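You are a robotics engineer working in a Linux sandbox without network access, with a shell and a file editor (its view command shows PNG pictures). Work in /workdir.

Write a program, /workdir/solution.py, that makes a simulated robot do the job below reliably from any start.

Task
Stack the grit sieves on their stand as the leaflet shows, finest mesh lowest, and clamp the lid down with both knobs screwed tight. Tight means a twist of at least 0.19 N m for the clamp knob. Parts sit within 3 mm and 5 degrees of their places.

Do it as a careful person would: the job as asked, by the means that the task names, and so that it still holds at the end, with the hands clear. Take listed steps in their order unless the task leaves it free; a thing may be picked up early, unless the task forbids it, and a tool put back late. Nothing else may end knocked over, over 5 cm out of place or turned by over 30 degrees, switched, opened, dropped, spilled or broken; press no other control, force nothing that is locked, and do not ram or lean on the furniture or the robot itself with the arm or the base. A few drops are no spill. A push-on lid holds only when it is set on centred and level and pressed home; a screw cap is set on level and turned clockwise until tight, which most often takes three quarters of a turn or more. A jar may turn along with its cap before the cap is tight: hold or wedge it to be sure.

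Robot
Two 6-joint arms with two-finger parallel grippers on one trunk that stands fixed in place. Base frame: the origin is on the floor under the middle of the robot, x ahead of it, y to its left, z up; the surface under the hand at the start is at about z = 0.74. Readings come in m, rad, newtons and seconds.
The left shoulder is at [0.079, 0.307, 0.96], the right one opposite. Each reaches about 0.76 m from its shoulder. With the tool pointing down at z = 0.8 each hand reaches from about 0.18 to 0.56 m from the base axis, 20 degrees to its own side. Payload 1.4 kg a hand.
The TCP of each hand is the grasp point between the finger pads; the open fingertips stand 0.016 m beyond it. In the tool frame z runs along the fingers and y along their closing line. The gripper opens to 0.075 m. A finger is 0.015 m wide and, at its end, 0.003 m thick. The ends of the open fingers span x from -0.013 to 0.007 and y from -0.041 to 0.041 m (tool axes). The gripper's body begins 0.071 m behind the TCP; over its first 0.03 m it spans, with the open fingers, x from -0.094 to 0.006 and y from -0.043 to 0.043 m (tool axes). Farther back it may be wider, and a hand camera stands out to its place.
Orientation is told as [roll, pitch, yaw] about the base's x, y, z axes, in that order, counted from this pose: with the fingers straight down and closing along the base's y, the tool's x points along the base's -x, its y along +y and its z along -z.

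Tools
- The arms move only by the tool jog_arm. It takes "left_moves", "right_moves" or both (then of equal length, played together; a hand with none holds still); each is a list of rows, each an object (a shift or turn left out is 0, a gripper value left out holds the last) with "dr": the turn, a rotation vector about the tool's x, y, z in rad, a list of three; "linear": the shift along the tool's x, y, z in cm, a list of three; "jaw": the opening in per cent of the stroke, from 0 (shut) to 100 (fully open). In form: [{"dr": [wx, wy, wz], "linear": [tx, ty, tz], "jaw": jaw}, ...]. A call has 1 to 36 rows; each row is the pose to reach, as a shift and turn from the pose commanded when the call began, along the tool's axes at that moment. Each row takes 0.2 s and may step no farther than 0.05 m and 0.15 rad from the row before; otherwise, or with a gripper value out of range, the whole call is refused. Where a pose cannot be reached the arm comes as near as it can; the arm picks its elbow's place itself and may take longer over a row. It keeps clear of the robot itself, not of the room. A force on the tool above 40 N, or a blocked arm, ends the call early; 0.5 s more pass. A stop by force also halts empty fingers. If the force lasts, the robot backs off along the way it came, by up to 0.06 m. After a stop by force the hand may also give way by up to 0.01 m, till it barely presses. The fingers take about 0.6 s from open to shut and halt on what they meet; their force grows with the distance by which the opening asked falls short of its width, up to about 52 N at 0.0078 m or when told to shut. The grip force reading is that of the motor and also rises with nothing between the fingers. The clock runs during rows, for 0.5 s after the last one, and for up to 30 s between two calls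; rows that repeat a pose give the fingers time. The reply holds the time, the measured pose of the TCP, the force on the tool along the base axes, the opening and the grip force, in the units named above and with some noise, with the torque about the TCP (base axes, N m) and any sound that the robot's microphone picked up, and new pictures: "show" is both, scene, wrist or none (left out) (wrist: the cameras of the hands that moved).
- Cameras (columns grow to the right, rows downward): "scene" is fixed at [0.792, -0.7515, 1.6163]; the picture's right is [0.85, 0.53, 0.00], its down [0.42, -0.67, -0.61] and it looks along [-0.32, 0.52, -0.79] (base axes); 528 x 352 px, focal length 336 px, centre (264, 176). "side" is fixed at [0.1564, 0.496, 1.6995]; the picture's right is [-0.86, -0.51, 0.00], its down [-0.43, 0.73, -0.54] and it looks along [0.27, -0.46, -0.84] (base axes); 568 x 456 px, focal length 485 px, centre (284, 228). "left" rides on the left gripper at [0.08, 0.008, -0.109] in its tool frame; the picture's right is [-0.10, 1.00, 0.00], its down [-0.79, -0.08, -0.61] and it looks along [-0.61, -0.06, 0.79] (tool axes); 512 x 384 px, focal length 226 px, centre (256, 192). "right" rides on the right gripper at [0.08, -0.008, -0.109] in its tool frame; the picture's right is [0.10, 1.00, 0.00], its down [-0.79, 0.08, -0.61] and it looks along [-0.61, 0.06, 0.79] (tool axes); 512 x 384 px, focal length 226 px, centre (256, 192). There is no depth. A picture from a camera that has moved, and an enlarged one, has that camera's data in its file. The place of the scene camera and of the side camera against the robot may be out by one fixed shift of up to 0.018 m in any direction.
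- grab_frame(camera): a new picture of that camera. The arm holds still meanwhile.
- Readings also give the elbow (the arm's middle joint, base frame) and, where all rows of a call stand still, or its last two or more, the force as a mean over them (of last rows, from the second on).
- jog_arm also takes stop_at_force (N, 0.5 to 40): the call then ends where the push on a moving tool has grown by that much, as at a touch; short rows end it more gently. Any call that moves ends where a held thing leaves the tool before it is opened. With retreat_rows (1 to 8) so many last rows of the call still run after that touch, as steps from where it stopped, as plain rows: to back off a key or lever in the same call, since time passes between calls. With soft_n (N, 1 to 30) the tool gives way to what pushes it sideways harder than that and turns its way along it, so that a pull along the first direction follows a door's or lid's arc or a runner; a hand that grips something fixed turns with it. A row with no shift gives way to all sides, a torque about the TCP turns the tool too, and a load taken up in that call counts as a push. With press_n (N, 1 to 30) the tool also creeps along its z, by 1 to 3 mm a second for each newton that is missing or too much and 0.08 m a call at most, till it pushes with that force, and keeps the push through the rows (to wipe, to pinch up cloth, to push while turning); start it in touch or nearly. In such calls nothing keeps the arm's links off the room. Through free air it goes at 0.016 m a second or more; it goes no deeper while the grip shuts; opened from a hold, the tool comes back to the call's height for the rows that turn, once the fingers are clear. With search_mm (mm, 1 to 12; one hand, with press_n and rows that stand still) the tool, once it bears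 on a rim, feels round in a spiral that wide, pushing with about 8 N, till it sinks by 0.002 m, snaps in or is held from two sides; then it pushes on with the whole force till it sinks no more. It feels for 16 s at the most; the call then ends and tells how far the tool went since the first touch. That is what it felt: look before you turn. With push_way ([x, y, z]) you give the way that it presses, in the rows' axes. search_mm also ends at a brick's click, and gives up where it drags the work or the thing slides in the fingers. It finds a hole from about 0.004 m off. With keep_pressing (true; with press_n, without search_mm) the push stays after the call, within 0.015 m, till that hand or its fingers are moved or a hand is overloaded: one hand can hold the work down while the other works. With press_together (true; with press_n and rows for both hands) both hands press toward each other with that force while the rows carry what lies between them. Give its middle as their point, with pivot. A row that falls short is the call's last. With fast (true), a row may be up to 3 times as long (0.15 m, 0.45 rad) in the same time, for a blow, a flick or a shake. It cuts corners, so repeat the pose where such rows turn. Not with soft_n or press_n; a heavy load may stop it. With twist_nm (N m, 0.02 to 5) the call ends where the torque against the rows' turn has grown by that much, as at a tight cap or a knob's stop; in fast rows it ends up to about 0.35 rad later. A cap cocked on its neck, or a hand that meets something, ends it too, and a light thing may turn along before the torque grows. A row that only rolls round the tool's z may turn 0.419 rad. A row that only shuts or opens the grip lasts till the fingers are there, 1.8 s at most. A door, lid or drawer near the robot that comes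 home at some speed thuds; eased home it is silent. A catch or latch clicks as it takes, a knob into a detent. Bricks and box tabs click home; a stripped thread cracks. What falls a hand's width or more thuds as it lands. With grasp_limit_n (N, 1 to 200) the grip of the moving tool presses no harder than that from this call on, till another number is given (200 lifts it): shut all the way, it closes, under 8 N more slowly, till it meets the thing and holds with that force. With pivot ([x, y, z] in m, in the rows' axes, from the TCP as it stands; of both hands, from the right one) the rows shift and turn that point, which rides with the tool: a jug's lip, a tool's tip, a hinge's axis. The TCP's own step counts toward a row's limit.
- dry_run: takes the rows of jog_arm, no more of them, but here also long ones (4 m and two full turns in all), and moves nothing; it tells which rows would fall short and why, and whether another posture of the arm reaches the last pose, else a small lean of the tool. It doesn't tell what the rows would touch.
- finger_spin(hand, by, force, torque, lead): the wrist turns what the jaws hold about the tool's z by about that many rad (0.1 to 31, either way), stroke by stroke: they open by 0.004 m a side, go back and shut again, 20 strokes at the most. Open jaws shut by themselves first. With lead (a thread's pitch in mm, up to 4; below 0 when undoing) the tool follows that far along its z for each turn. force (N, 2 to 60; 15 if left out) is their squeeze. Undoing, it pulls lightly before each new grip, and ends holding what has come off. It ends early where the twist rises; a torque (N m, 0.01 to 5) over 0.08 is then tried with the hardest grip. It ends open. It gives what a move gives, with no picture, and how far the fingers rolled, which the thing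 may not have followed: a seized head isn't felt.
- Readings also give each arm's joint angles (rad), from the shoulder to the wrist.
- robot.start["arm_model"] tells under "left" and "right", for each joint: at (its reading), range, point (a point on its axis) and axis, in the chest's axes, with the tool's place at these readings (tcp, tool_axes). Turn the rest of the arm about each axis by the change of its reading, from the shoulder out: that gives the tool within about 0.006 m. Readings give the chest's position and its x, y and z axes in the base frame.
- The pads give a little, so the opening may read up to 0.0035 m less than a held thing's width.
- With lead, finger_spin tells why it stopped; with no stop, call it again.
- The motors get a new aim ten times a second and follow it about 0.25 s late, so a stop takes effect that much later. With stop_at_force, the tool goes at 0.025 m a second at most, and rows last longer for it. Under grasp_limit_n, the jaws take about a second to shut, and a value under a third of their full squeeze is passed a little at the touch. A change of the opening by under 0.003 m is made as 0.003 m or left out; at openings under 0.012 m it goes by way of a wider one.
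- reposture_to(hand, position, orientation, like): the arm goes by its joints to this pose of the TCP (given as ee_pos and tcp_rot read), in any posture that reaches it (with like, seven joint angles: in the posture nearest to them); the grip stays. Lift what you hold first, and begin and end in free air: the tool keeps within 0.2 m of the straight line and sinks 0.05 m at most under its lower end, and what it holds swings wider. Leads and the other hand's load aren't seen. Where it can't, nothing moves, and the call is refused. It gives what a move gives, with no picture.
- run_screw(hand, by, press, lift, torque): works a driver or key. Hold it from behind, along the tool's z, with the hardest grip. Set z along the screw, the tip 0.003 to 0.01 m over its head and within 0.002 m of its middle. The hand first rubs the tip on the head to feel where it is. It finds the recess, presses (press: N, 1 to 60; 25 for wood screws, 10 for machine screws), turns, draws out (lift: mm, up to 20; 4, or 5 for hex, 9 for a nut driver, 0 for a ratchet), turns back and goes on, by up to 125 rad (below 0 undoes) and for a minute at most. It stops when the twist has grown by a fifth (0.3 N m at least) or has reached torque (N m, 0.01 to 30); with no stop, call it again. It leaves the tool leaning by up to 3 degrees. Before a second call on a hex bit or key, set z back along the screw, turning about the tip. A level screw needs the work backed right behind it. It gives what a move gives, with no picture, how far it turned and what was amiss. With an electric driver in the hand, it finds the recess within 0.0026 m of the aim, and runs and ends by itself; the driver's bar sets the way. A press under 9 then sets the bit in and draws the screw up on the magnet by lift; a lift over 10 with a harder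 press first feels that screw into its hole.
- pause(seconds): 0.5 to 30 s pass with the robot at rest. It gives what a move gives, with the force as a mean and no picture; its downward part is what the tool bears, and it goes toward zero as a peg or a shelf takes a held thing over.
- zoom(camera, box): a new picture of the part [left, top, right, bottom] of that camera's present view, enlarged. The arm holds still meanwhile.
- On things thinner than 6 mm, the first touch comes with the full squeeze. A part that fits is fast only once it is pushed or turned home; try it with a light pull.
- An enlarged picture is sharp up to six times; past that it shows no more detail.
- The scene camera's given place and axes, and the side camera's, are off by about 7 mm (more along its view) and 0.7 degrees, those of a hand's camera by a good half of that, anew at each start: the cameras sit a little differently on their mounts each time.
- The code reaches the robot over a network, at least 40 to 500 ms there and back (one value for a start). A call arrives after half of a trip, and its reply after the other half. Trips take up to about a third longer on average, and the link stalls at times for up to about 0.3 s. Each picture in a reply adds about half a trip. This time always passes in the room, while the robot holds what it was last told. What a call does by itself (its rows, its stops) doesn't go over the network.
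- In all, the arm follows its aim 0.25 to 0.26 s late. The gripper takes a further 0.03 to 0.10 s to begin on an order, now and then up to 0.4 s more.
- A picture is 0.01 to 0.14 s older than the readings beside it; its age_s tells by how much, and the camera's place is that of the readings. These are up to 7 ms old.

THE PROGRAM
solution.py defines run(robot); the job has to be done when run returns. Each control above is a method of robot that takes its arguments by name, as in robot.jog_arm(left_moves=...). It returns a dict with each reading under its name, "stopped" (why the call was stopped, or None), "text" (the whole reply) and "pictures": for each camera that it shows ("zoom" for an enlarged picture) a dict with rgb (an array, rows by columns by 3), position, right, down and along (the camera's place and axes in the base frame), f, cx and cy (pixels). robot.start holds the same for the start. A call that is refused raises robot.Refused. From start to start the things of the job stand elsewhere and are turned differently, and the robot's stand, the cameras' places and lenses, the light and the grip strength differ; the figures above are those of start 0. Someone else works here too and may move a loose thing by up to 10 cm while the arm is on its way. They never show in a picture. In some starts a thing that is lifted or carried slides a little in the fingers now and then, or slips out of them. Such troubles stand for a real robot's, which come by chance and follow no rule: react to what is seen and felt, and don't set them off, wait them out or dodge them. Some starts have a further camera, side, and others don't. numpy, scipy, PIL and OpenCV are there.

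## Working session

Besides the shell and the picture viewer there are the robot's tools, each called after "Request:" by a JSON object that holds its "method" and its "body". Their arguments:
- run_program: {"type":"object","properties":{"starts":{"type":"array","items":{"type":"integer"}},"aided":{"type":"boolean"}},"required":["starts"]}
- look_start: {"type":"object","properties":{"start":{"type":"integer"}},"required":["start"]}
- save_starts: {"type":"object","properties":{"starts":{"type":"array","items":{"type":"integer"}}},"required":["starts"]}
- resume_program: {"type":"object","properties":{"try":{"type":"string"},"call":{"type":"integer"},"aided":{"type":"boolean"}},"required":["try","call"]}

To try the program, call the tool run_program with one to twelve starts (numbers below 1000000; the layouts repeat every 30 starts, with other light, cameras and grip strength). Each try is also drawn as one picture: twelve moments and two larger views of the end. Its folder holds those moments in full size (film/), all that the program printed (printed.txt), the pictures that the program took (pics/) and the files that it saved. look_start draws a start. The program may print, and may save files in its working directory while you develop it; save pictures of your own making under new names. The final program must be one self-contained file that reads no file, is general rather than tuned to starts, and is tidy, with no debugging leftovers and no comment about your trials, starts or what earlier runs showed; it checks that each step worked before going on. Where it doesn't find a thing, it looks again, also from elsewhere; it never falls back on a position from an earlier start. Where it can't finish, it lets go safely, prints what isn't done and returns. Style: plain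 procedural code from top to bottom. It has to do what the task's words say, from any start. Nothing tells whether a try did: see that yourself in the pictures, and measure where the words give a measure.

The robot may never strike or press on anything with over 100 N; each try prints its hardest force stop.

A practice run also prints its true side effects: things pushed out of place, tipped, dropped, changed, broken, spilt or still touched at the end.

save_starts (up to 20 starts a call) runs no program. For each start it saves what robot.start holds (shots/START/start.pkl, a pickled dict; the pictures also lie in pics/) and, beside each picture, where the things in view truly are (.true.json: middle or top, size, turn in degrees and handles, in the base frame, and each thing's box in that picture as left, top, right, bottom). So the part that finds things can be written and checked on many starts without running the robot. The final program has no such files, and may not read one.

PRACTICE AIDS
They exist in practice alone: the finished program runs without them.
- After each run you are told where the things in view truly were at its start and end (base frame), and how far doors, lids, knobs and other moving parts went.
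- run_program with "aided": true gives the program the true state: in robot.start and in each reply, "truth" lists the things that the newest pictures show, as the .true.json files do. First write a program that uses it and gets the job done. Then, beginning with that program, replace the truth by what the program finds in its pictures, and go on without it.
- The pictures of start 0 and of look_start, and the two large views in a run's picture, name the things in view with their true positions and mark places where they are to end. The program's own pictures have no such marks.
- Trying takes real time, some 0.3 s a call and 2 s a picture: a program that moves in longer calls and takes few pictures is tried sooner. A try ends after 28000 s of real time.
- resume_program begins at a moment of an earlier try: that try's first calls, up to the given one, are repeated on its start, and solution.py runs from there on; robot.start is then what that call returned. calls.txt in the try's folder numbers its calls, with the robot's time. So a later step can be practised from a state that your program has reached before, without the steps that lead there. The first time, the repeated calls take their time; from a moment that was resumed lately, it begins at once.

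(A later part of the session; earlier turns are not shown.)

```bash
cd /workdir && ls . dev dev/src runs && wc -l dev/src/* dev/*.py
```

```text
.:
dev
pics
runs
shots
solution.py
start0

dev:
a1.py
a2.py
a3.py
a4.py
base0.py
c1.py
devlog.py
e1.py
e2.py
e3.py
e4.py
e5.py
f1.py
f2.py
g1.py
g2.py
g3.py
geo.py
kin.py
lib.py
logs.py
mask.py
mont.py
plan.py
shapes.py
src
t1.py
track.py
truth.py

dev/src:
10_kin.py
20_shapes.py
30_vision.py
40_find.py

runs:
002_start0
003_start0
004_start0
005_start0
006_start0
006_start3
006_start5
006_start9
007_start1
007_start12
007_start13
007_start15
007_start16
007_start2
007_start4
007_start5
008_start12
008_start15
008_start16
008_start2
008_start4
  165 dev/src/10_kin.py
   56 dev/src/20_shapes.py
  204 dev/src/30_vision.py
  192 dev/src/40_find.py
   25 dev/a1.py
   52 dev/a2.py
   37 dev/a3.py
   34 dev/a4.py
   46 dev/base0.py
   25 dev/c1.py
   18 dev/devlog.py
   27 dev/e1.py
   40 dev/e2.py
   37 dev/e3.py
   51 dev/e4.py
   29 dev/e5.py
   61 dev/f1.py
   15 dev/f2.py
   22 dev/g1.py
   48 dev/g2.py
   50 dev/g3.py
   58 dev/geo.py
  100 dev/kin.py
   24 dev/lib.py
   11 dev/logs.py
   13 dev/mask.py
   10 dev/mont.py
   89 dev/plan.py
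   26 dev/shapes.py
   40 dev/t1.py
  198 dev/track.py
   12 dev/truth.py
 1815 total
```

```bash
cd /workdir/dev && cat src/10_kin.py src/20_shapes.py
```

```text
from types import SimpleNamespace as Record

import cv2
import numpy as np
from scipy import ndimage
from scipy.spatial.transform import Rotation

TABLE = 0.74
UP = np.array([0.0, 0.0, 1.0])


# ---------------------------------------------------------------- poses

def rot(axis, angle):
    """Rotation matrices about a coordinate axis, for one angle or an array of them."""
    R = np.zeros(np.shape(angle) + (3, 3))
    i, j = (axis + 1) % 3, (axis + 2) % 3
    R[..., axis, axis] = 1
    R[..., i, i] = R[..., j, j] = np.cos(angle)
    R[..., j, i] = np.sin(angle)
    R[..., i, j] = -R[..., j, i]
    return R


def expm(v):
    return Rotation.from_rotvec(v).as_matrix()


def logm(R):
    return Rotation.from_matrix(R).as_rotvec()


def pose(R, p):
    T = np.zeros(np.broadcast_shapes(np.shape(R)[:-2], np.shape(p)[:-1]) + (4, 4))
    T[..., :3, :3], T[..., :3, 3], T[..., 3, 3] = R, p, 1
    return T


def inv(T):
    return np.linalg.inv(T)


def carry(T, points):
    return points @ T[:3, :3].T + T[:3, 3]


def shifted(T, shift):
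    return pose(T[..., :3, :3], T[..., :3, 3] + shift)


def nudged(T, step, pivot):
    """T turned by step[3:] about the pivot and shifted by step[:3]."""
    turn = expm(step[3:])
    return pose(turn @ T[:3, :3], pivot + turn @ (T[:3, 3] - pivot) + step[:3])


def upright(x, y, z=TABLE, yaw=0.0):
    return pose(rot(2, yaw), [x, y, z])


def yaw_of(T):
    return np.arctan2(T[1, 0], T[0, 0])


def tilt_of(T):
    return np.arccos(np.clip(T[2, 2], -1, 1))


# ---------------------------------------------------------------- the arms

DOWN = np.diag([-1.0, 1.0, -1.0])
Q_LOW = np.array([-2.0, -1.535, 0.035, -1.535, 0.035, -2.059])
Q_HIGH = np.array([2.0, 2.059, 3.054, 1.535, 3.106, 2.059])
UPPER, FORE, FORE_BEND, WRIST = 0.264, np.hypot(0.06, 0.245), np.arctan2(0.06, 0.245), 0.074
TCP_OFFSET = np.array([0.044, 0.0, 0.1663])
SAG = np.array([0.0058, 0.0045, 0.007])
PLAY = 0.0016
# An arm's errors: six joint offsets, shift and turn of its mount, shift and turn of its camera.
ERROR_SD = np.array([0.01] * 3 + [0.03] * 3 + [0.004] * 3 + [0.005, 0.015, 0.002] + [0.0005] * 3 + [0.006] * 3)


def tool_rotation(yaw, pitch):
    """Fingers closing level, leaning by `pitch` from straight down toward the heading `yaw`."""
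    return rot(2, yaw) @ rot(1, -np.asarray(pitch)) @ DOWN


def links(side, q):
    """Frames of the upper arm, forearm, wrist and tool on the arm's mount, for one set of joint angles or many."""
    R1 = rot(2, side * q[..., 0])
    R2 = R1 @ rot(1, q[..., 1])
    R3 = R2 @ rot(1, q[..., 2])
    R4 = R3 @ rot(1, q[..., 3])
    R6 = R4 @ rot(0, side * (q[..., 4] - np.pi / 2)) @ rot(2, side * q[..., 5])
    shoulder = 0.02 * R1[..., 0]
    elbow = shoulder + UPPER * R2[..., 2]
    wrist = elbow + R3 @ [-0.06, 0, 0.245]
    return pose(R2, shoulder), pose(R3, elbow), pose(R4, wrist), pose(R6, wrist + WRIST * R4[..., 2] + R6 @ TCP_OFFSET)


def joints(side, T):
    """Elbow-up joint angles for tool poses on the arm's mount."""
    R = T[..., :3, :3]
    hub = T[..., :3, 3] - R @ TCP_OFFSET
    heading = np.arctan2(hub[..., 1], hub[..., 0])
    M = rot(2, -heading) @ R
    swing = -np.arcsin(np.clip(M[..., 1, 2], -1, 1))
    pitch = np.arctan2(M[..., 0, 2], M[..., 2, 2]) % (2 * np.pi)
    roll = np.arctan2(M[..., 1, 0], M[..., 1, 1])
    r = np.hypot(hub[..., 0], hub[..., 1]) - 0.02 - WRIST * np.sin(pitch)
    z = hub[..., 2] - WRIST * np.cos(pitch)
    bend = np.arccos(np.clip((r * r + z * z - UPPER ** 2 - FORE ** 2) / (2 * UPPER * FORE), -1, 1))
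    lift = np.arctan2(r, z) - np.arctan2(FORE * np.sin(bend), UPPER + FORE * np.cos(bend))
    bend = bend + FORE_BEND
    return np.stack([side * heading, lift, bend, pitch - lift - bend, side * swing + np.pi / 2, side * roll], -1)


def joint_room(q):
    """How far joint angles are from the nearest limit or a stretched elbow; below 0 is out of reach."""
    return np.minimum(np.minimum(q - Q_LOW, Q_HIGH - q).min(-1), (q[..., 2] - FORE_BEND - 0.2) / 2)


def mount(side, error=np.zeros(18)):
    return pose(expm(error[9:12]), error[6:9] + [0.06, -0.3 * side, 0.96])


def give(q, error, play):
    """How far the links stand from what their motors read."""
    offset = np.zeros(q.shape) + error[:6]
    offset[..., 0] += play
    offset[..., 1:4] += SAG * np.sin(np.cumsum(q[..., 1:4], -1))
    return offset


def true_links(arm, q):
    return [mount(arm.side, arm.error) @ T for T in links(arm.side, q + give(q, arm.error, arm.play))]


def tool_pose(arm):
    return true_links(arm, arm.q)[3]


def camera_poses(arm, q, play, error):
    tool = mount(arm.side, error) @ links(arm.side, q + give(q, error, play))[3]
    return tool @ pose(expm(error[15:]), error[12:15]) @ arm.eye


def motor_angles(arm, T):
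    """The joint readings that bring the true tool to the poses T."""
    q = joints(arm.side, inv(mount(arm.side, arm.error)) @ T)
    return q - give(q, arm.error, arm.play)


def read_pose(reply, hand):
    return pose(Rotation.from_euler('xyz', reply[hand + '_tcp_rot']).as_matrix() @ DOWN, reply[hand + '_ee_pos'])


def picture_pose(picture):
    return pose(Rotation.from_matrix(np.array([picture['right'], picture['down'], picture['along']]).T).as_matrix(),
                picture['position'])


def new_arm(start, hand, side):
    tool = read_pose(start, hand)
    return Record(hand=hand, side=side, error=np.zeros(18), play=0.0, parked=False, part=None, load=None, jaw=0.075,
                  q=joints(side, inv(mount(side)) @ tool), eye=inv(tool) @ picture_pose(start['pictures'][hand]))


# ---------------------------------------------------------------- the shapes of things

def turned(*profile, at=0.0):
    """A solid of revolution from its closed (radius, height) profile in mm, outer side going up."""
    return Record(at=np.array([at, 0.0, 0.0]), profile=np.array(profile, float) / 1000)


def polyline(*points):
    return list(zip(np.array(points[:-1]) / 1000, np.array(points[1:]) / 1000))


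def circle(radius, z, count=40):
    a = (np.arange(count) + 0.5) * 2 * np.pi / count
    return np.c_[radius * np.cos(a), radius * np.sin(a), np.full(count, z)]


def new_shape(height, radius, solids=(), lines=(), box=None, skin=None, middle=None):
    """`lines` are straight edges, `box` hides what is behind it, and at `skin` the colour is read."""
    return Record(height=height, radius=radius, solids=solids, lines=lines, box=box, skin=skin, round=not lines,
                  middle=UP * (0.8 * height if middle is None else middle))


def slab(x, y, top):
    edges = [line for z in (0, top) for line in polyline((x, y, z), (-x, y, z), (-x, -y, z), (x, -y, z), (x, y, z))]
    return {'lines': edges, 'box': np.array([[-x, -y, 0], [x, y, top]]) / 1000}


POST, SHOULDER, STUD_TOP, BASE, SPIGOT = 0.078, 0.221, 0.246, 0.016, 0.008
FOOT = (37.5, 0), (38.4, 1.2), (38.4, 8), (42, 8)
SHAPES = {
    'pan': new_shape(0.034, 0.042, [turned((0, 0), (41, 0), (42, 1), (42, 34), (40.2, 34), (39.2, 33), (39.2, 4), (0, 4))],
                     skin=circle(0.0391, 0.022)),
    'frame': new_shape(0.036, 0.042, [turned(*FOOT, (42, 36), (40.2, 36), (39.2, 35), (39.2, 8), (33, 8), (33, 7.5),
                                             (35.5, 7.5), (35.5, 0))], skin=circle(0.0391, 0.024)),
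    'collar': new_shape(0.044, 0.042, [turned(*FOOT, (42, 44), (40.2, 44), (39.2, 43), (39.2, 8.2), (35.3, 8.2), (35.3, 0))],
                        skin=circle(0.0391, 0.03)),
    'insert': new_shape(0.024, 0.0385, [turned((38.5, 0), (38.5, 12.5), (35, 12.5), (35, 0)),
                                        turned((0, 2), (7, 2), (7, 23), (6, 24), (0, 24))],
                        skin=np.vstack([circle(0.0368, 0.0125), circle(0.003, 0.024, 10)]), middle=0.014),
    'lid': new_shape(0.03, 0.042, [turned((0, 0), *FOOT, (42, 10.5), (41, 11.5), (13, 11.5), (13, 29), (12, 30), (0, 30))],
                     skin=circle(0.028, 0.0115), middle=0.015),
    'knob': new_shape(0.015, 0.013, [turned((8, 0), (8, 5), (12.8, 5), (12.8, 15), (4.2, 15), (4.2, 0))],
                      skin=circle(0.0085, 0.015)),
    'bar': new_shape(0.012, 0.095, [turned((4.75, 12), (0, 12), at=x) for x in (-POST, POST)], **slab(95, 12, 12),
                     skin=circle(0.006, 0.012) * [10, 1, 1]),
    'stand': new_shape(STUD_TOP, 0.1, [turned((48, 16), (48, 23), (44.6, 23), (42.6, 21), (42.6, 16))]
                       + [turned((0, 16), (7.5, 16), (7.5, 221), (4, 221), (4, 245), (3, 246), (0, 246), at=x)
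                          for x in (-POST, POST)], **slab(100, 60, 16), skin=circle(0.054, BASE), middle=0.05),
    'leaflet': new_shape(0.265, 0.21, middle=0.03,
                         lines=polyline((0, 210, 265), (-96, 210, 0), (-96, -210, 0), (0, -210, 265)))}
OPEN_FINGERS = new_shape(0.016, 0.04, middle=0.0, lines=[
    line for s in (-1, 1) for line in polyline(
        (-28.3, 37.5 * s, -10), (-7.7, 37.5 * s, 16), (4.2, 37.5 * s, 16), (4.8, 40.1 * s, 16), (5.2, 44.7 * s, -11.9),
        (5.1, 55 * s, -36.4))])
```

```bash
cd /workdir/dev && cat src/30_vision.py src/40_find.py
```

```text
# ---------------------------------------------------------------- fitting a shape to a picture

def blocked(shape, points, eye):
    """Which of the points the shape hides from the eye (all in the shape's frame)."""
    ray = eye - points
    ray /= np.linalg.norm(ray, axis=1)[:, None]
    hit = np.zeros(len(points), bool)
    with np.errstate(all='ignore'):
        for solid in shape.solids:
            p = points - solid.at
            a, b, c = (ray[:, :2] ** 2).sum(1), (p[:, :2] * ray[:, :2]).sum(1), (p[:, :2] ** 2).sum(1)
            for (r0, z0), (r1, z1) in zip(solid.profile, np.roll(solid.profile, -1, 0)):
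                if z0 == z1:
                    t = (z0 - p[:, 2]) / ray[:, 2]
                    r = np.sqrt(a * t * t + 2 * b * t + c)
                    hit |= (t > 4e-4) & (r > min(r0, r1)) & (r < max(r0, r1))
                elif r0 or r1:
                    k = (r1 - r0) / (z1 - z0)
                    m, n = r0 + k * (p[:, 2] - z0), k * ray[:, 2]
                    qa, qb, qc = a - n * n, b - m * n, c - m * m
                    root = np.sqrt(qb * qb - qa * qc)
                    for t in ((-qb - root) / qa, (-qb + root) / qa):
                        z = p[:, 2] + t * ray[:, 2]
                        hit |= (t > 4e-4) & (z > min(z0, z1)) & (z < max(z0, z1))
        if shape.box is not None:
            t = (shape.box[:, None] - points) / ray
            hit |= t.max(0).min(1) > np.maximum(t.min(0).max(1), 0) + 4e-4
    return hit


def outline(shape, eye, spacing):
    """Points and directions of the edges of a shape that are seen from the eye; short edges get extra points."""
    points, ways, lines = [], [], list(shape.lines)
    for solid in shape.solids:
        e = eye - solid.at
        for (r, z), (r1, z1) in zip(solid.profile, np.roll(solid.profile, -1, 0)):
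            if r > 0:
                ring = circle(r, z, max(24, int(2 * np.pi * r / spacing)))
                points.append(solid.at + ring)
                ways.append(np.cross(UP, ring) / r)
            if r == r1 and z1 > z and 0 < r < np.hypot(*e[:2]):
                for a in np.arctan2(e[1], e[0]) + np.array([-1, 1]) * np.arccos(r / np.hypot(*e[:2])):
                    foot = solid.at + [r * np.cos(a), r * np.sin(a), z]
                    lines.append((foot, foot + UP * (z1 - z)))
    for a, b in lines:
        length = np.linalg.norm(b - a)
        count = max(2, int(min(length, np.sqrt(0.03 * length)) / spacing))
        points.append(a + np.outer((np.arange(count) + 0.5) / count, b - a))
        ways.append(np.tile((b - a) / length, (count, 1)))
    points, ways = np.vstack(points), np.vstack(ways)
    seen = ~blocked(shape, points, eye)
    return points[seen], ways[seen]


def pixels(view, points):
    """Picture coordinates of points given in the camera's frame."""
    return points[..., :2] / np.maximum(points[..., 2:], 1e-3) * view.f + view.centre


def sample(image, uv):
    uv = uv.astype(np.float32)
    return cv2.remap(image, uv[..., 0], uv[..., 1], cv2.INTER_LINEAR, borderMode=cv2.BORDER_CONSTANT)


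def gradients(rgb):
    """Colour gradients against the local brightness."""
    smooth = cv2.GaussianBlur(rgb, (0, 0), 0.7)
    level = cv2.GaussianBlur(smooth, (0, 0), 8) + 25
    return [cv2.Scharr(smooth, cv2.CV_32F, i, 1 - i) / 32 / level for i in (1, 0)]


def edge_field(gx, gy, grain):
    """Thin edges as vectors of twice their angle, so that dark-to-light equals light-to-dark."""
    xx, yy, xy = (gx * gx).sum(2), (gy * gy).sum(2), (gx * gy).sum(2)
    size, angle = xx + yy, 0.5 * np.arctan2(2 * xy, xx - yy)
    grid = np.dstack(np.meshgrid(np.arange(gx.shape[1]), np.arange(gx.shape[0])))
    step = np.dstack([np.cos(angle), np.sin(angle)])
    crest = (size >= sample(size, grid + step)) & (size >= sample(size, grid - step))
    return (np.dstack([xx - yy, 2 * xy]) * (crest / (size + (5 * grain) ** 2))[..., None]).astype(np.float32)


def make_view(picture):
    rgb = np.asarray(picture['rgb'], np.float32)
    gx, gy = gradients(rgb)
    grain = float(np.clip(np.sqrt(np.percentile((gx * gx + gy * gy).sum(2), 35)), 0.003, 0.02))
    return Record(rgb=rgb, f=picture['f'], centre=np.array([picture['cx'], picture['cy']]) - 0.5, gx=gx, gy=gy, grain=grain,
                  field=edge_field(gx, gy, grain), blurred={}, free=np.pad(np.ones(np.array(rgb.shape[:2]) - 4, np.float32), 2))


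def hide_gripper(view, tool, opening):
    """Mark the gripper's own pixels as not free; `tool` is its pose in the camera's frame."""
    tip = [(x, y, 16) for x in (-8, 5) for y in (0, 2.6)]
    waist = [(x, y, -12) for x in (-30, 5.2) for y in (0, 7.2)]
    root = [(x, y, -58) for x in (-70, 5.2) for y in (0, 27)]
    rail = [(x, y, z) for x in (-94, 8) for y in (-46, 46) for z in (-55, -100)]
    pieces = [(np.array(piece) / 1000 + [0, opening / 2, 0]) * [1, s, 1] for piece in (tip + waist, waist + root) for s in (-1, 1)]
    pad = 0.0015 * np.vstack([np.eye(3), -np.eye(3)])
    for piece in pieces + [np.array(rail) / 1000]:
        uv = pixels(view, carry(tool, (piece[:, None] + pad).reshape(-1, 3)))
        cv2.fillConvexPoly(view.free, cv2.convexHull(np.round(uv).astype(np.int32)), 0)


def in_sight(view, points, covers):
    """Which points of the camera's frame are in the picture and not behind the gripper or a (shape, pose) of `covers`."""
    keep = (points[:, 2] > 0.03) & (sample(view.free, pixels(view, points)[None])[0] > 0.99)
    for shape, T in covers:
        keep &= ~blocked(shape, carry(inv(T), points), inv(T)[:3, 3])
    return keep


def seen_edges(view, shape, T, covers):
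    """Visible edge points of a shape at T in the camera's frame, their picture normals, and their share of all."""
    eye = inv(T)[:3, 3]
    points, ways = outline(shape, eye, 4 * np.linalg.norm(eye - shape.middle) / view.f)
    points, ways = carry(T, points), ways @ T[:3, :3].T
    keep = in_sight(view, points, covers)
    along = pixels(view, points + 1e-4 * ways) - pixels(view, points)
    normals = along[:, ::-1] * [1, -1] / np.maximum(np.linalg.norm(along, axis=1), 1e-9)[:, None]
    return points[keep], normals[keep], keep.mean()


def sweep(view, points, normals, shifts, blur):
    """How well the edge points match the picture for each shift."""
    pick = np.linspace(0, len(points) - 1, min(len(points), 200)).astype(int)
    points, (nx, ny) = points[pick], normals[pick].T
    if blur not in view.blurred:
        view.blurred[blur] = cv2.GaussianBlur(view.field * view.free[..., None], (0, 0), blur) * (2.5 * blur)
    found = sample(view.blurred[blur], pixels(view, points[None] + shifts[:, None]))
    return np.clip(found[..., 0] * (nx * nx - ny * ny) + found[..., 1] * 2 * nx * ny, -0.3, 0.9).mean(1)


def crests(view, uv, normals, reach):
    """Offsets and strengths of the picture's edges across each model edge."""
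    steps = np.arange(-reach, reach + 0.1, 0.5)
    line = uv[:, None] + normals[:, None] * steps[None, :, None]
    along = normals[:, None, ::-1] * [1, -1]
    gx, gy = (sum(sample(g, line + k * along) for k in (-1.5, 0, 1.5)) / 3 for g in (view.gx, view.gy))
    nx, ny = normals[:, 0, None, None], normals[:, 1, None, None]
    across, aslant = np.linalg.norm(gx * nx + gy * ny, axis=2), np.linalg.norm(gx * ny - gy * nx, axis=2)
    a, b, c = across[:, :-2], across[:, 1:-1], across[:, 2:]
    around = (np.roll(across, 5, 1) + np.roll(across, -5, 1))[:, 1:-1] / 2
    power = np.maximum(b - 1.5 * aslant[:, 1:-1] - 0.4 * np.minimum(around, b), 0)
    strength = ((b > a) & (b >= c)) * power ** 2 / (power ** 2 + (2.5 * view.grain) ** 2)
    offset = steps[1:-1] + 0.25 * np.clip((a - c) / np.minimum(a - 2 * b + c, -1e-9), -2, 2)
    best = np.argsort(-strength, axis=1)[:, :6]
    return np.take_along_axis(offset, best, 1), np.take_along_axis(strength, best, 1)


def refine(view, shape, T, guess, prior, covers):
    """Pull the shape's edges onto the picture's, from T; `prior` weighs the distance from `guess`."""
    for reach, widths, tries in ((9, (1.2, 0.9, 0.7), 60), (4, (0.8, 0.6, 0.5, 0.5), 1)):
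        points, normals, share = seen_edges(view, shape, T, covers)
        if len(points) < 15:
            return None
        offset, strength = crests(view, pixels(view, points), normals, reach)
        pivot = carry(T, shape.middle)
        slope = np.c_[normals, -(normals * points[:, :2]).sum(1) / points[:, 2]] * view.f / points[:, 2:]
        J = np.c_[slope, np.cross(points - pivot, slope)]
        bias = np.r_[pivot - carry(guess, shape.middle), logm(T[:3, :3] @ guess[:3, :3].T)]
        spread = np.linalg.cholesky(inv(J.T @ J / len(J) / 1.3 ** 2 + prior))
        steps = np.random.default_rng(1).normal(size=(tries, 6)) @ spread.T
        steps[0] = 0
        for i, width in enumerate(np.repeat(widths, 3)):
            miss = offset[None] - (steps @ J.T)[..., None]
            vote = strength * np.exp(-0.5 * (miss / width) ** 2)
            score = vote.max(2).mean(1)
            merit = score - 0.004 * (((bias + steps) @ prior) * (bias + steps)).sum(1)
            if i in (3, 6):
                keep = np.argsort(-merit)[:8]
                steps, miss, vote = steps[keep], miss[keep], vote[keep]
            vote *= min(1.0, 60 / len(J)) / width ** 2 / (vote.sum(2, keepdims=True) + 0.15)
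            info = (J.T[None] * vote.sum(2)[:, None]) @ J
            pull = (vote * miss).sum(2) @ J - (bias + steps) @ prior
            steps = steps + np.linalg.solve(info + prior, pull[..., None])[..., 0]
        best = np.argmax(merit)
        T = nudged(T, steps[best], pivot)
    return Record(T=T, score=score[best], merit=merit[best], info=info[best], share=share)


def locate(view, shape, guess, across, along, turn, covers=()):
    """The best fit of a shape near its guessed pose in the camera's frame, or None.

    The guess is good to `across` and `along` the line of sight and to the angle `turn`.
    """
    points, normals, _ = seen_edges(view, shape, guess, covers)
    if len(points) < 15:
        return None
    middle = carry(guess, shape.middle)
    far = np.linalg.norm(middle)
    right = np.cross([0, 1, 0], middle) / np.hypot(middle[0], middle[2])
    axes = np.array([right, np.cross(middle / far, right), middle / far])
    prior = np.eye(6) / turn ** 2
    prior[:3, :3] = axes.T @ np.diag(np.array([across, across, along]) ** -2.0) @ axes
    step = max(2 * far / view.f, across / 6)
    wide, deep = (np.arange(-int(2.5 * sd / s), int(2.5 * sd / s) + 1) * s
                  for sd, s in ((across, step), (along, max(0.8 * step * far / shape.radius, along / 3))))
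    grid = np.stack(np.meshgrid(wide, wide, deep, indexing='ij'), -1)
    shifts = grid.reshape(-1, 3) @ axes
    match = sweep(view, points, normals, shifts, round(0.7 * step * view.f / far, 1)).reshape(grid.shape[:3])
    tops = np.flatnonzero((match == ndimage.maximum_filter(match, 3)) & (match >= 0.6 * match.max()))
    fits = [refine(view, shape, shifted(guess, shifts[i]), guess, prior, covers) for i in tops[np.argsort(-match.ravel()[tops])[:3]]]
    return max((fit for fit in fits if fit), key=lambda fit: fit.merit, default=None)


# ---------------------------------------------------------------- finding things on the table

# Colour against the table's: log of red over green, of blue over green, and of the brightness.
COLOURS = {'pan': (0.36, -1.8, -1.06), 'frame': (-0.08, 0.16, -0.16), 'collar': (-0.08, 0.15, -1.2), 'lid': (0.13, -0.74, -0.6),
           'red insert': (0.68, 0.08, -0.38), 'yellow insert': (0.02, -0.6, 0.03), 'green insert': (-0.55, -0.25, -0.27),
           'blue insert': (-0.46, 0.6, -0.23), 'knob': (-0.1, 0.18, -0.7), 'bar': (-0.35, 0.02, -0.33), 'stand': (-0.35, 0.03, -0.48)}
CELL = 0.002
FLOOR_PLAN = np.dstack(np.meshgrid(np.arange(0.12, 0.9, CELL), np.arange(-0.98, 0.76, CELL), indexing='ij'))


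def shape_of(name):
    return SHAPES[name.split()[-1]]


def tint(rgb):
    level = np.log(np.asarray(rgb) + 8)
    return np.stack([level[..., 0] - level[..., 1], level[..., 2] - level[..., 1], level.mean(-1)], -1)


def colour_gap(colour, name):
    """Distance from the named thing's colour; up to about 1 is a match."""
    usual = np.array(COLOURS[name])
    return np.linalg.norm((colour - usual) / ([0.09, 0.09, 0.45] + [0.45, 0.45, 0.15] * abs(usual)), axis=-1)


def colour_miss(view, name, T):
    """The colour gap of a thing that stands on the table at T in the camera's frame."""
    shape, colours = shape_of(name), []
    for points in (shape.skin, circle(shape.radius + 0.025, 0)):
        points = carry(T, points)
        points = points[in_sight(view, points, [(shape, T)])]
        if len(points) < 5:
            return np.inf
        colours.append(tint(np.median(sample(view.rgb, pixels(view, points)[None])[0], 0)))
    return colour_gap(colours[0] - colours[1], name)


def from_above(view, camera, height):
    """The picture laid on a level plane over the table, and where it has data."""
    points = carry(inv(camera), np.dstack([FLOOR_PLAN, np.full(FLOOR_PLAN.shape[:2], TABLE + height)]))
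    uv = pixels(view, points)
    return sample(view.rgb, uv), (sample(view.free, uv) > 0.99) & (points[..., 2] > 0.03) & (points[..., 2] < view.f / 450)


def circle_spots(view, camera, height, radius, band):
    """Places where the picture has a level circle of about this radius."""
    rgb, valid = from_above(view, camera, height)
    field = edge_field(*gradients(rgb), view.grain) * ndimage.binary_erosion(valid, iterations=3)[..., None]
    reach = int((radius + 2 * band) / CELL)
    v, u = np.mgrid[-reach:reach + 1, -reach:reach + 1]
    ring = np.exp(-((np.hypot(u, v) * CELL - radius) / band) ** 4) * CELL / (2 * np.pi * radius)
    match = sum(cv2.filter2D(field[..., i], -1, ring * wave(2 * np.arctan2(v, u))) for i, wave in enumerate((np.cos, np.sin)))
    match = cv2.GaussianBlur(match, (0, 0), 1)
    tops = np.argwhere((match == ndimage.maximum_filter(match, reach)) & (match > 0.3))
    return [FLOOR_PLAN[i, j] for i, j in sorted(tops, key=lambda top: -match[tuple(top)])[:12]]


def find_round(view, camera, wanted):
    """The names and fits of the wanted round things that the picture shows on the table."""
    found = []
    for names, height, radius, band in (([name for name in wanted if name != 'knob'], 0.024, 0.039, 0.006),
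                                        ([name for name in wanted if name == 'knob'], 0.015, 0.0128, 0.003)):
        for x, y in circle_spots(view, camera, height, radius, band) if names else ():
            ray = np.array([x, y, TABLE + height]) - camera[:3, 3]
            guesses = []
            for name in names:
                rim = 0.012 if name == 'lid' or 'insert' in name else shape_of(name).height
                at = camera[:3, 3] + ray * (TABLE + rim - camera[2, 3]) / ray[2]
                guess = inv(camera) @ upright(*at[:2])
                guesses.append((colour_miss(view, name, guess), name, guess))
            for miss, name, guess in sorted(guesses, key=lambda entry: entry[0])[:3]:
                fit = miss < 3 and locate(view, shape_of(name), guess, 0.004, 0.02, 0.05)
                if fit and fit.share > 0.55 and fit.score > (0.5 if name == 'knob' else 0.33) and colour_miss(view, name, fit.T) < 1:
                    found.append((name, fit))
                    break
    return found


def find_flat(views, cameras, name):
    """The likeliest pose of the bar, the stand or the leaflet, from the colours of the table in all the pictures."""
    votes = seen = 0.0
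    for view, camera in zip(views, cameras):
        rgb, valid = from_above(view, camera, 0.0 if name == 'leaflet' else 0.013)
        colour = tint(rgb)
        wood = valid & (abs(colour[..., 0] - 0.15) < 0.12) & (abs(colour[..., 1] + 0.22) < 0.13)
        if wood.sum() > 500:
            colour -= np.median(colour[wood], 0)
            like = (colour[..., 1] > 0.07) & (colour[..., 2] > 0.15) if name == 'leaflet' else colour_gap(colour, name) < 1
            votes, seen = votes + (like & valid), seen + valid
    share = cv2.resize(np.float32(votes / (seen + 0.3)) + np.zeros(FLOOR_PLAN.shape[:2], np.float32), None, fx=0.5, fy=0.5,
                       interpolation=cv2.INTER_AREA)
    half, yaws = {'bar': ((0.012, 0.095), range(0, 180, 3)), 'stand': ((0.06, 0.1), range(0, 180, 3)),
                  'leaflet': ((0.02, 0.21), range(-30, 31, 2))}[name]
    reach = int((half[1] + 0.04) / (2 * CELL))
    x, y = np.mgrid[-reach:reach + 1, -reach:reach + 1] * 2 * CELL
    best = []
    for yaw in np.radians(yaws):
        out = np.maximum(abs(x * np.cos(yaw) + y * np.sin(yaw)) - half[0], abs(y * np.cos(yaw) - x * np.sin(yaw)) - half[1])
        inside, border = out < 0, (out >= 0) & (out < 0.016)
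        match = cv2.filter2D(share, -1, inside / inside.sum() - border / border.sum(), borderType=cv2.BORDER_CONSTANT)
        i, j = np.unravel_index(match.argmax(), match.shape)
        best.append((match[i, j], *(FLOOR_PLAN[2 * i, 2 * j] + CELL / 2), yaw))
    match, x, y, yaw = max(best)
    if match < 0.2:
        return None
    return upright(x, y, TABLE, yaw) @ (upright(0.076, 0, 0) if name == 'leaflet' else upright(0, 0, 0, np.pi / 2))


# ---------------------------------------------------------------- the map, and the arms' errors

def new_spot(name, T, z_sd=0.0002):
    return Record(name=name, T=T, z=T[2, 3], z_sd=z_sd)


def add_sighting(job, view, name, fit, spot=None):
    shape = shape_of(name)
    ray = carry(fit.T, shape.middle)
    doubt = inv(fit.info / 1.5 ** 2 + np.diag([0.02 ** -2] * 3 + [0.3 ** -2] * 3)) + np.diag([0.0005 ** 2] * 3 + [0.012 ** 2] * 3)
    doubt[:3, :3] += np.outer(ray, ray) * (0.5 * np.linalg.norm(ray) / view.f / shape.radius) ** 2
    doubt *= 100 if name == 'leaflet' else 1
    job.sightings.append(Record(arm=view.arm, q=view.q, play=view.play, name=name, T=fit.T, score=fit.score * fit.share,
                                spot=spot, weight=np.linalg.cholesky(inv(doubt)).T))


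def camera_of(shot):
    return camera_poses(shot.arm, shot.q, shot.play, shot.arm.error)


def calibrate(job, scales=(4, 3)):
    """Fit the arms' errors and the spots of the things to all sightings; `scales` tell what counts as an outlier."""
    used = [s for s in job.sightings if s.spot]
    if not used:
        return
    spots = list({id(s.spot): s.spot for s in used}.values())
    owner = np.array([[spot is s.spot for spot in spots].index(True) for s in used])
    hand = np.array([s.arm is job.arms[1] for s in used], int)
    q, play, seen, weight = (np.array([getattr(s, key) for s in used]) for key in ('q', 'play', 'T', 'weight'))
    middle = np.array([np.r_[shape_of(s.name).middle, 1] for s in used])[..., None]
    axes = np.array([UP if shape_of(s.name).round else (0.5, 0.5, 0.5) for s in used])

    def misses(errors, places):
        cameras = np.empty_like(seen)
        for i, arm in enumerate(job.arms):
            cameras[hand == i] = camera_poses(arm, q[hand == i], play[hand == i], errors[i])
        T = inv(cameras) @ pose(rot(2, places[owner, 3]), places[owner, :3])
        turn = np.cross(seen[:, :3, :3], T[:, :3, :3], axis=1) @ axes[..., None]
        return (weight @ np.concatenate([((T - seen) @ middle)[:, :3], turn], 1))[..., 0]

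    errors = np.array([arm.error for arm in job.arms])
    places = np.array([(*spot.T[:3, 3], yaw_of(spot.T)) for spot in spots])
    centre = np.r_[np.zeros(36), np.ravel([(*place[:2], spot.z, place[3]) for spot, place in zip(spots, places)])]
    prior = np.r_[ERROR_SD, ERROR_SD, np.ravel([(1, 1, spot.z_sd, 1) for spot in spots])] ** -2.0
    rows = np.arange(len(used))
    for scale in scales:
        miss = misses(errors, places)
        J = np.zeros((len(used), 6, len(prior)))
        for k in range(18):
            J[rows, :, 18 * hand + k] = (misses(errors + 1e-6 * np.eye(18)[k], places) - miss) / 1e-6
        for k in range(4):
            J[rows, :, 36 + 4 * owner + k] = (misses(errors, places + 1e-6 * np.eye(4)[k]) - miss) / 1e-6
        trust = 1 / np.sqrt(1 + (miss ** 2).sum(1) / scale ** 2)
        J, miss = (J * trust[:, None, None]).reshape(-1, len(prior)), (miss * trust[:, None]).ravel()
        state = np.r_[errors.ravel(), places.ravel()]
        state -= np.linalg.solve(J.T @ J + np.diag(prior), J.T @ miss + prior * (state - centre))
        errors, places = state[:36].reshape(2, 18), state[36:].reshape(-1, 4)
    for arm, error in zip(job.arms, errors):
        arm.error = error
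    for spot, place in zip(spots, places):
        spot.T = upright(*place)


def gather(job, names, radius):
    """Group the sightings of round things into spots, as many of a name as `names` holds, the best seen first."""
    spots = []
    for name in sorted(set(names)):
        left = [s for s in job.sightings if s.name == name]
        places = np.reshape([(camera_of(s) @ s.T)[:2, 3] for s in left], (-1, 2))
        support = np.array([s.score for s in left])
        close = np.linalg.norm(places[:, None] - places, axis=2) < radius
        for s in left:
            s.spot = None
        for _ in range(names.count(name)):
            if support.any():
                best = np.argmax(close @ support * (support > 0))
                members = np.flatnonzero(close[best] & (support > 0))
                spots.append(new_spot(name, upright(*np.median(places[members], 0))))
                for i in members:
                    left[i].spot = spots[-1]
                support[np.linalg.norm(places - places[best], axis=1) < max(radius, 1.8 * shape_of(name).radius)] = 0
    return spots
```

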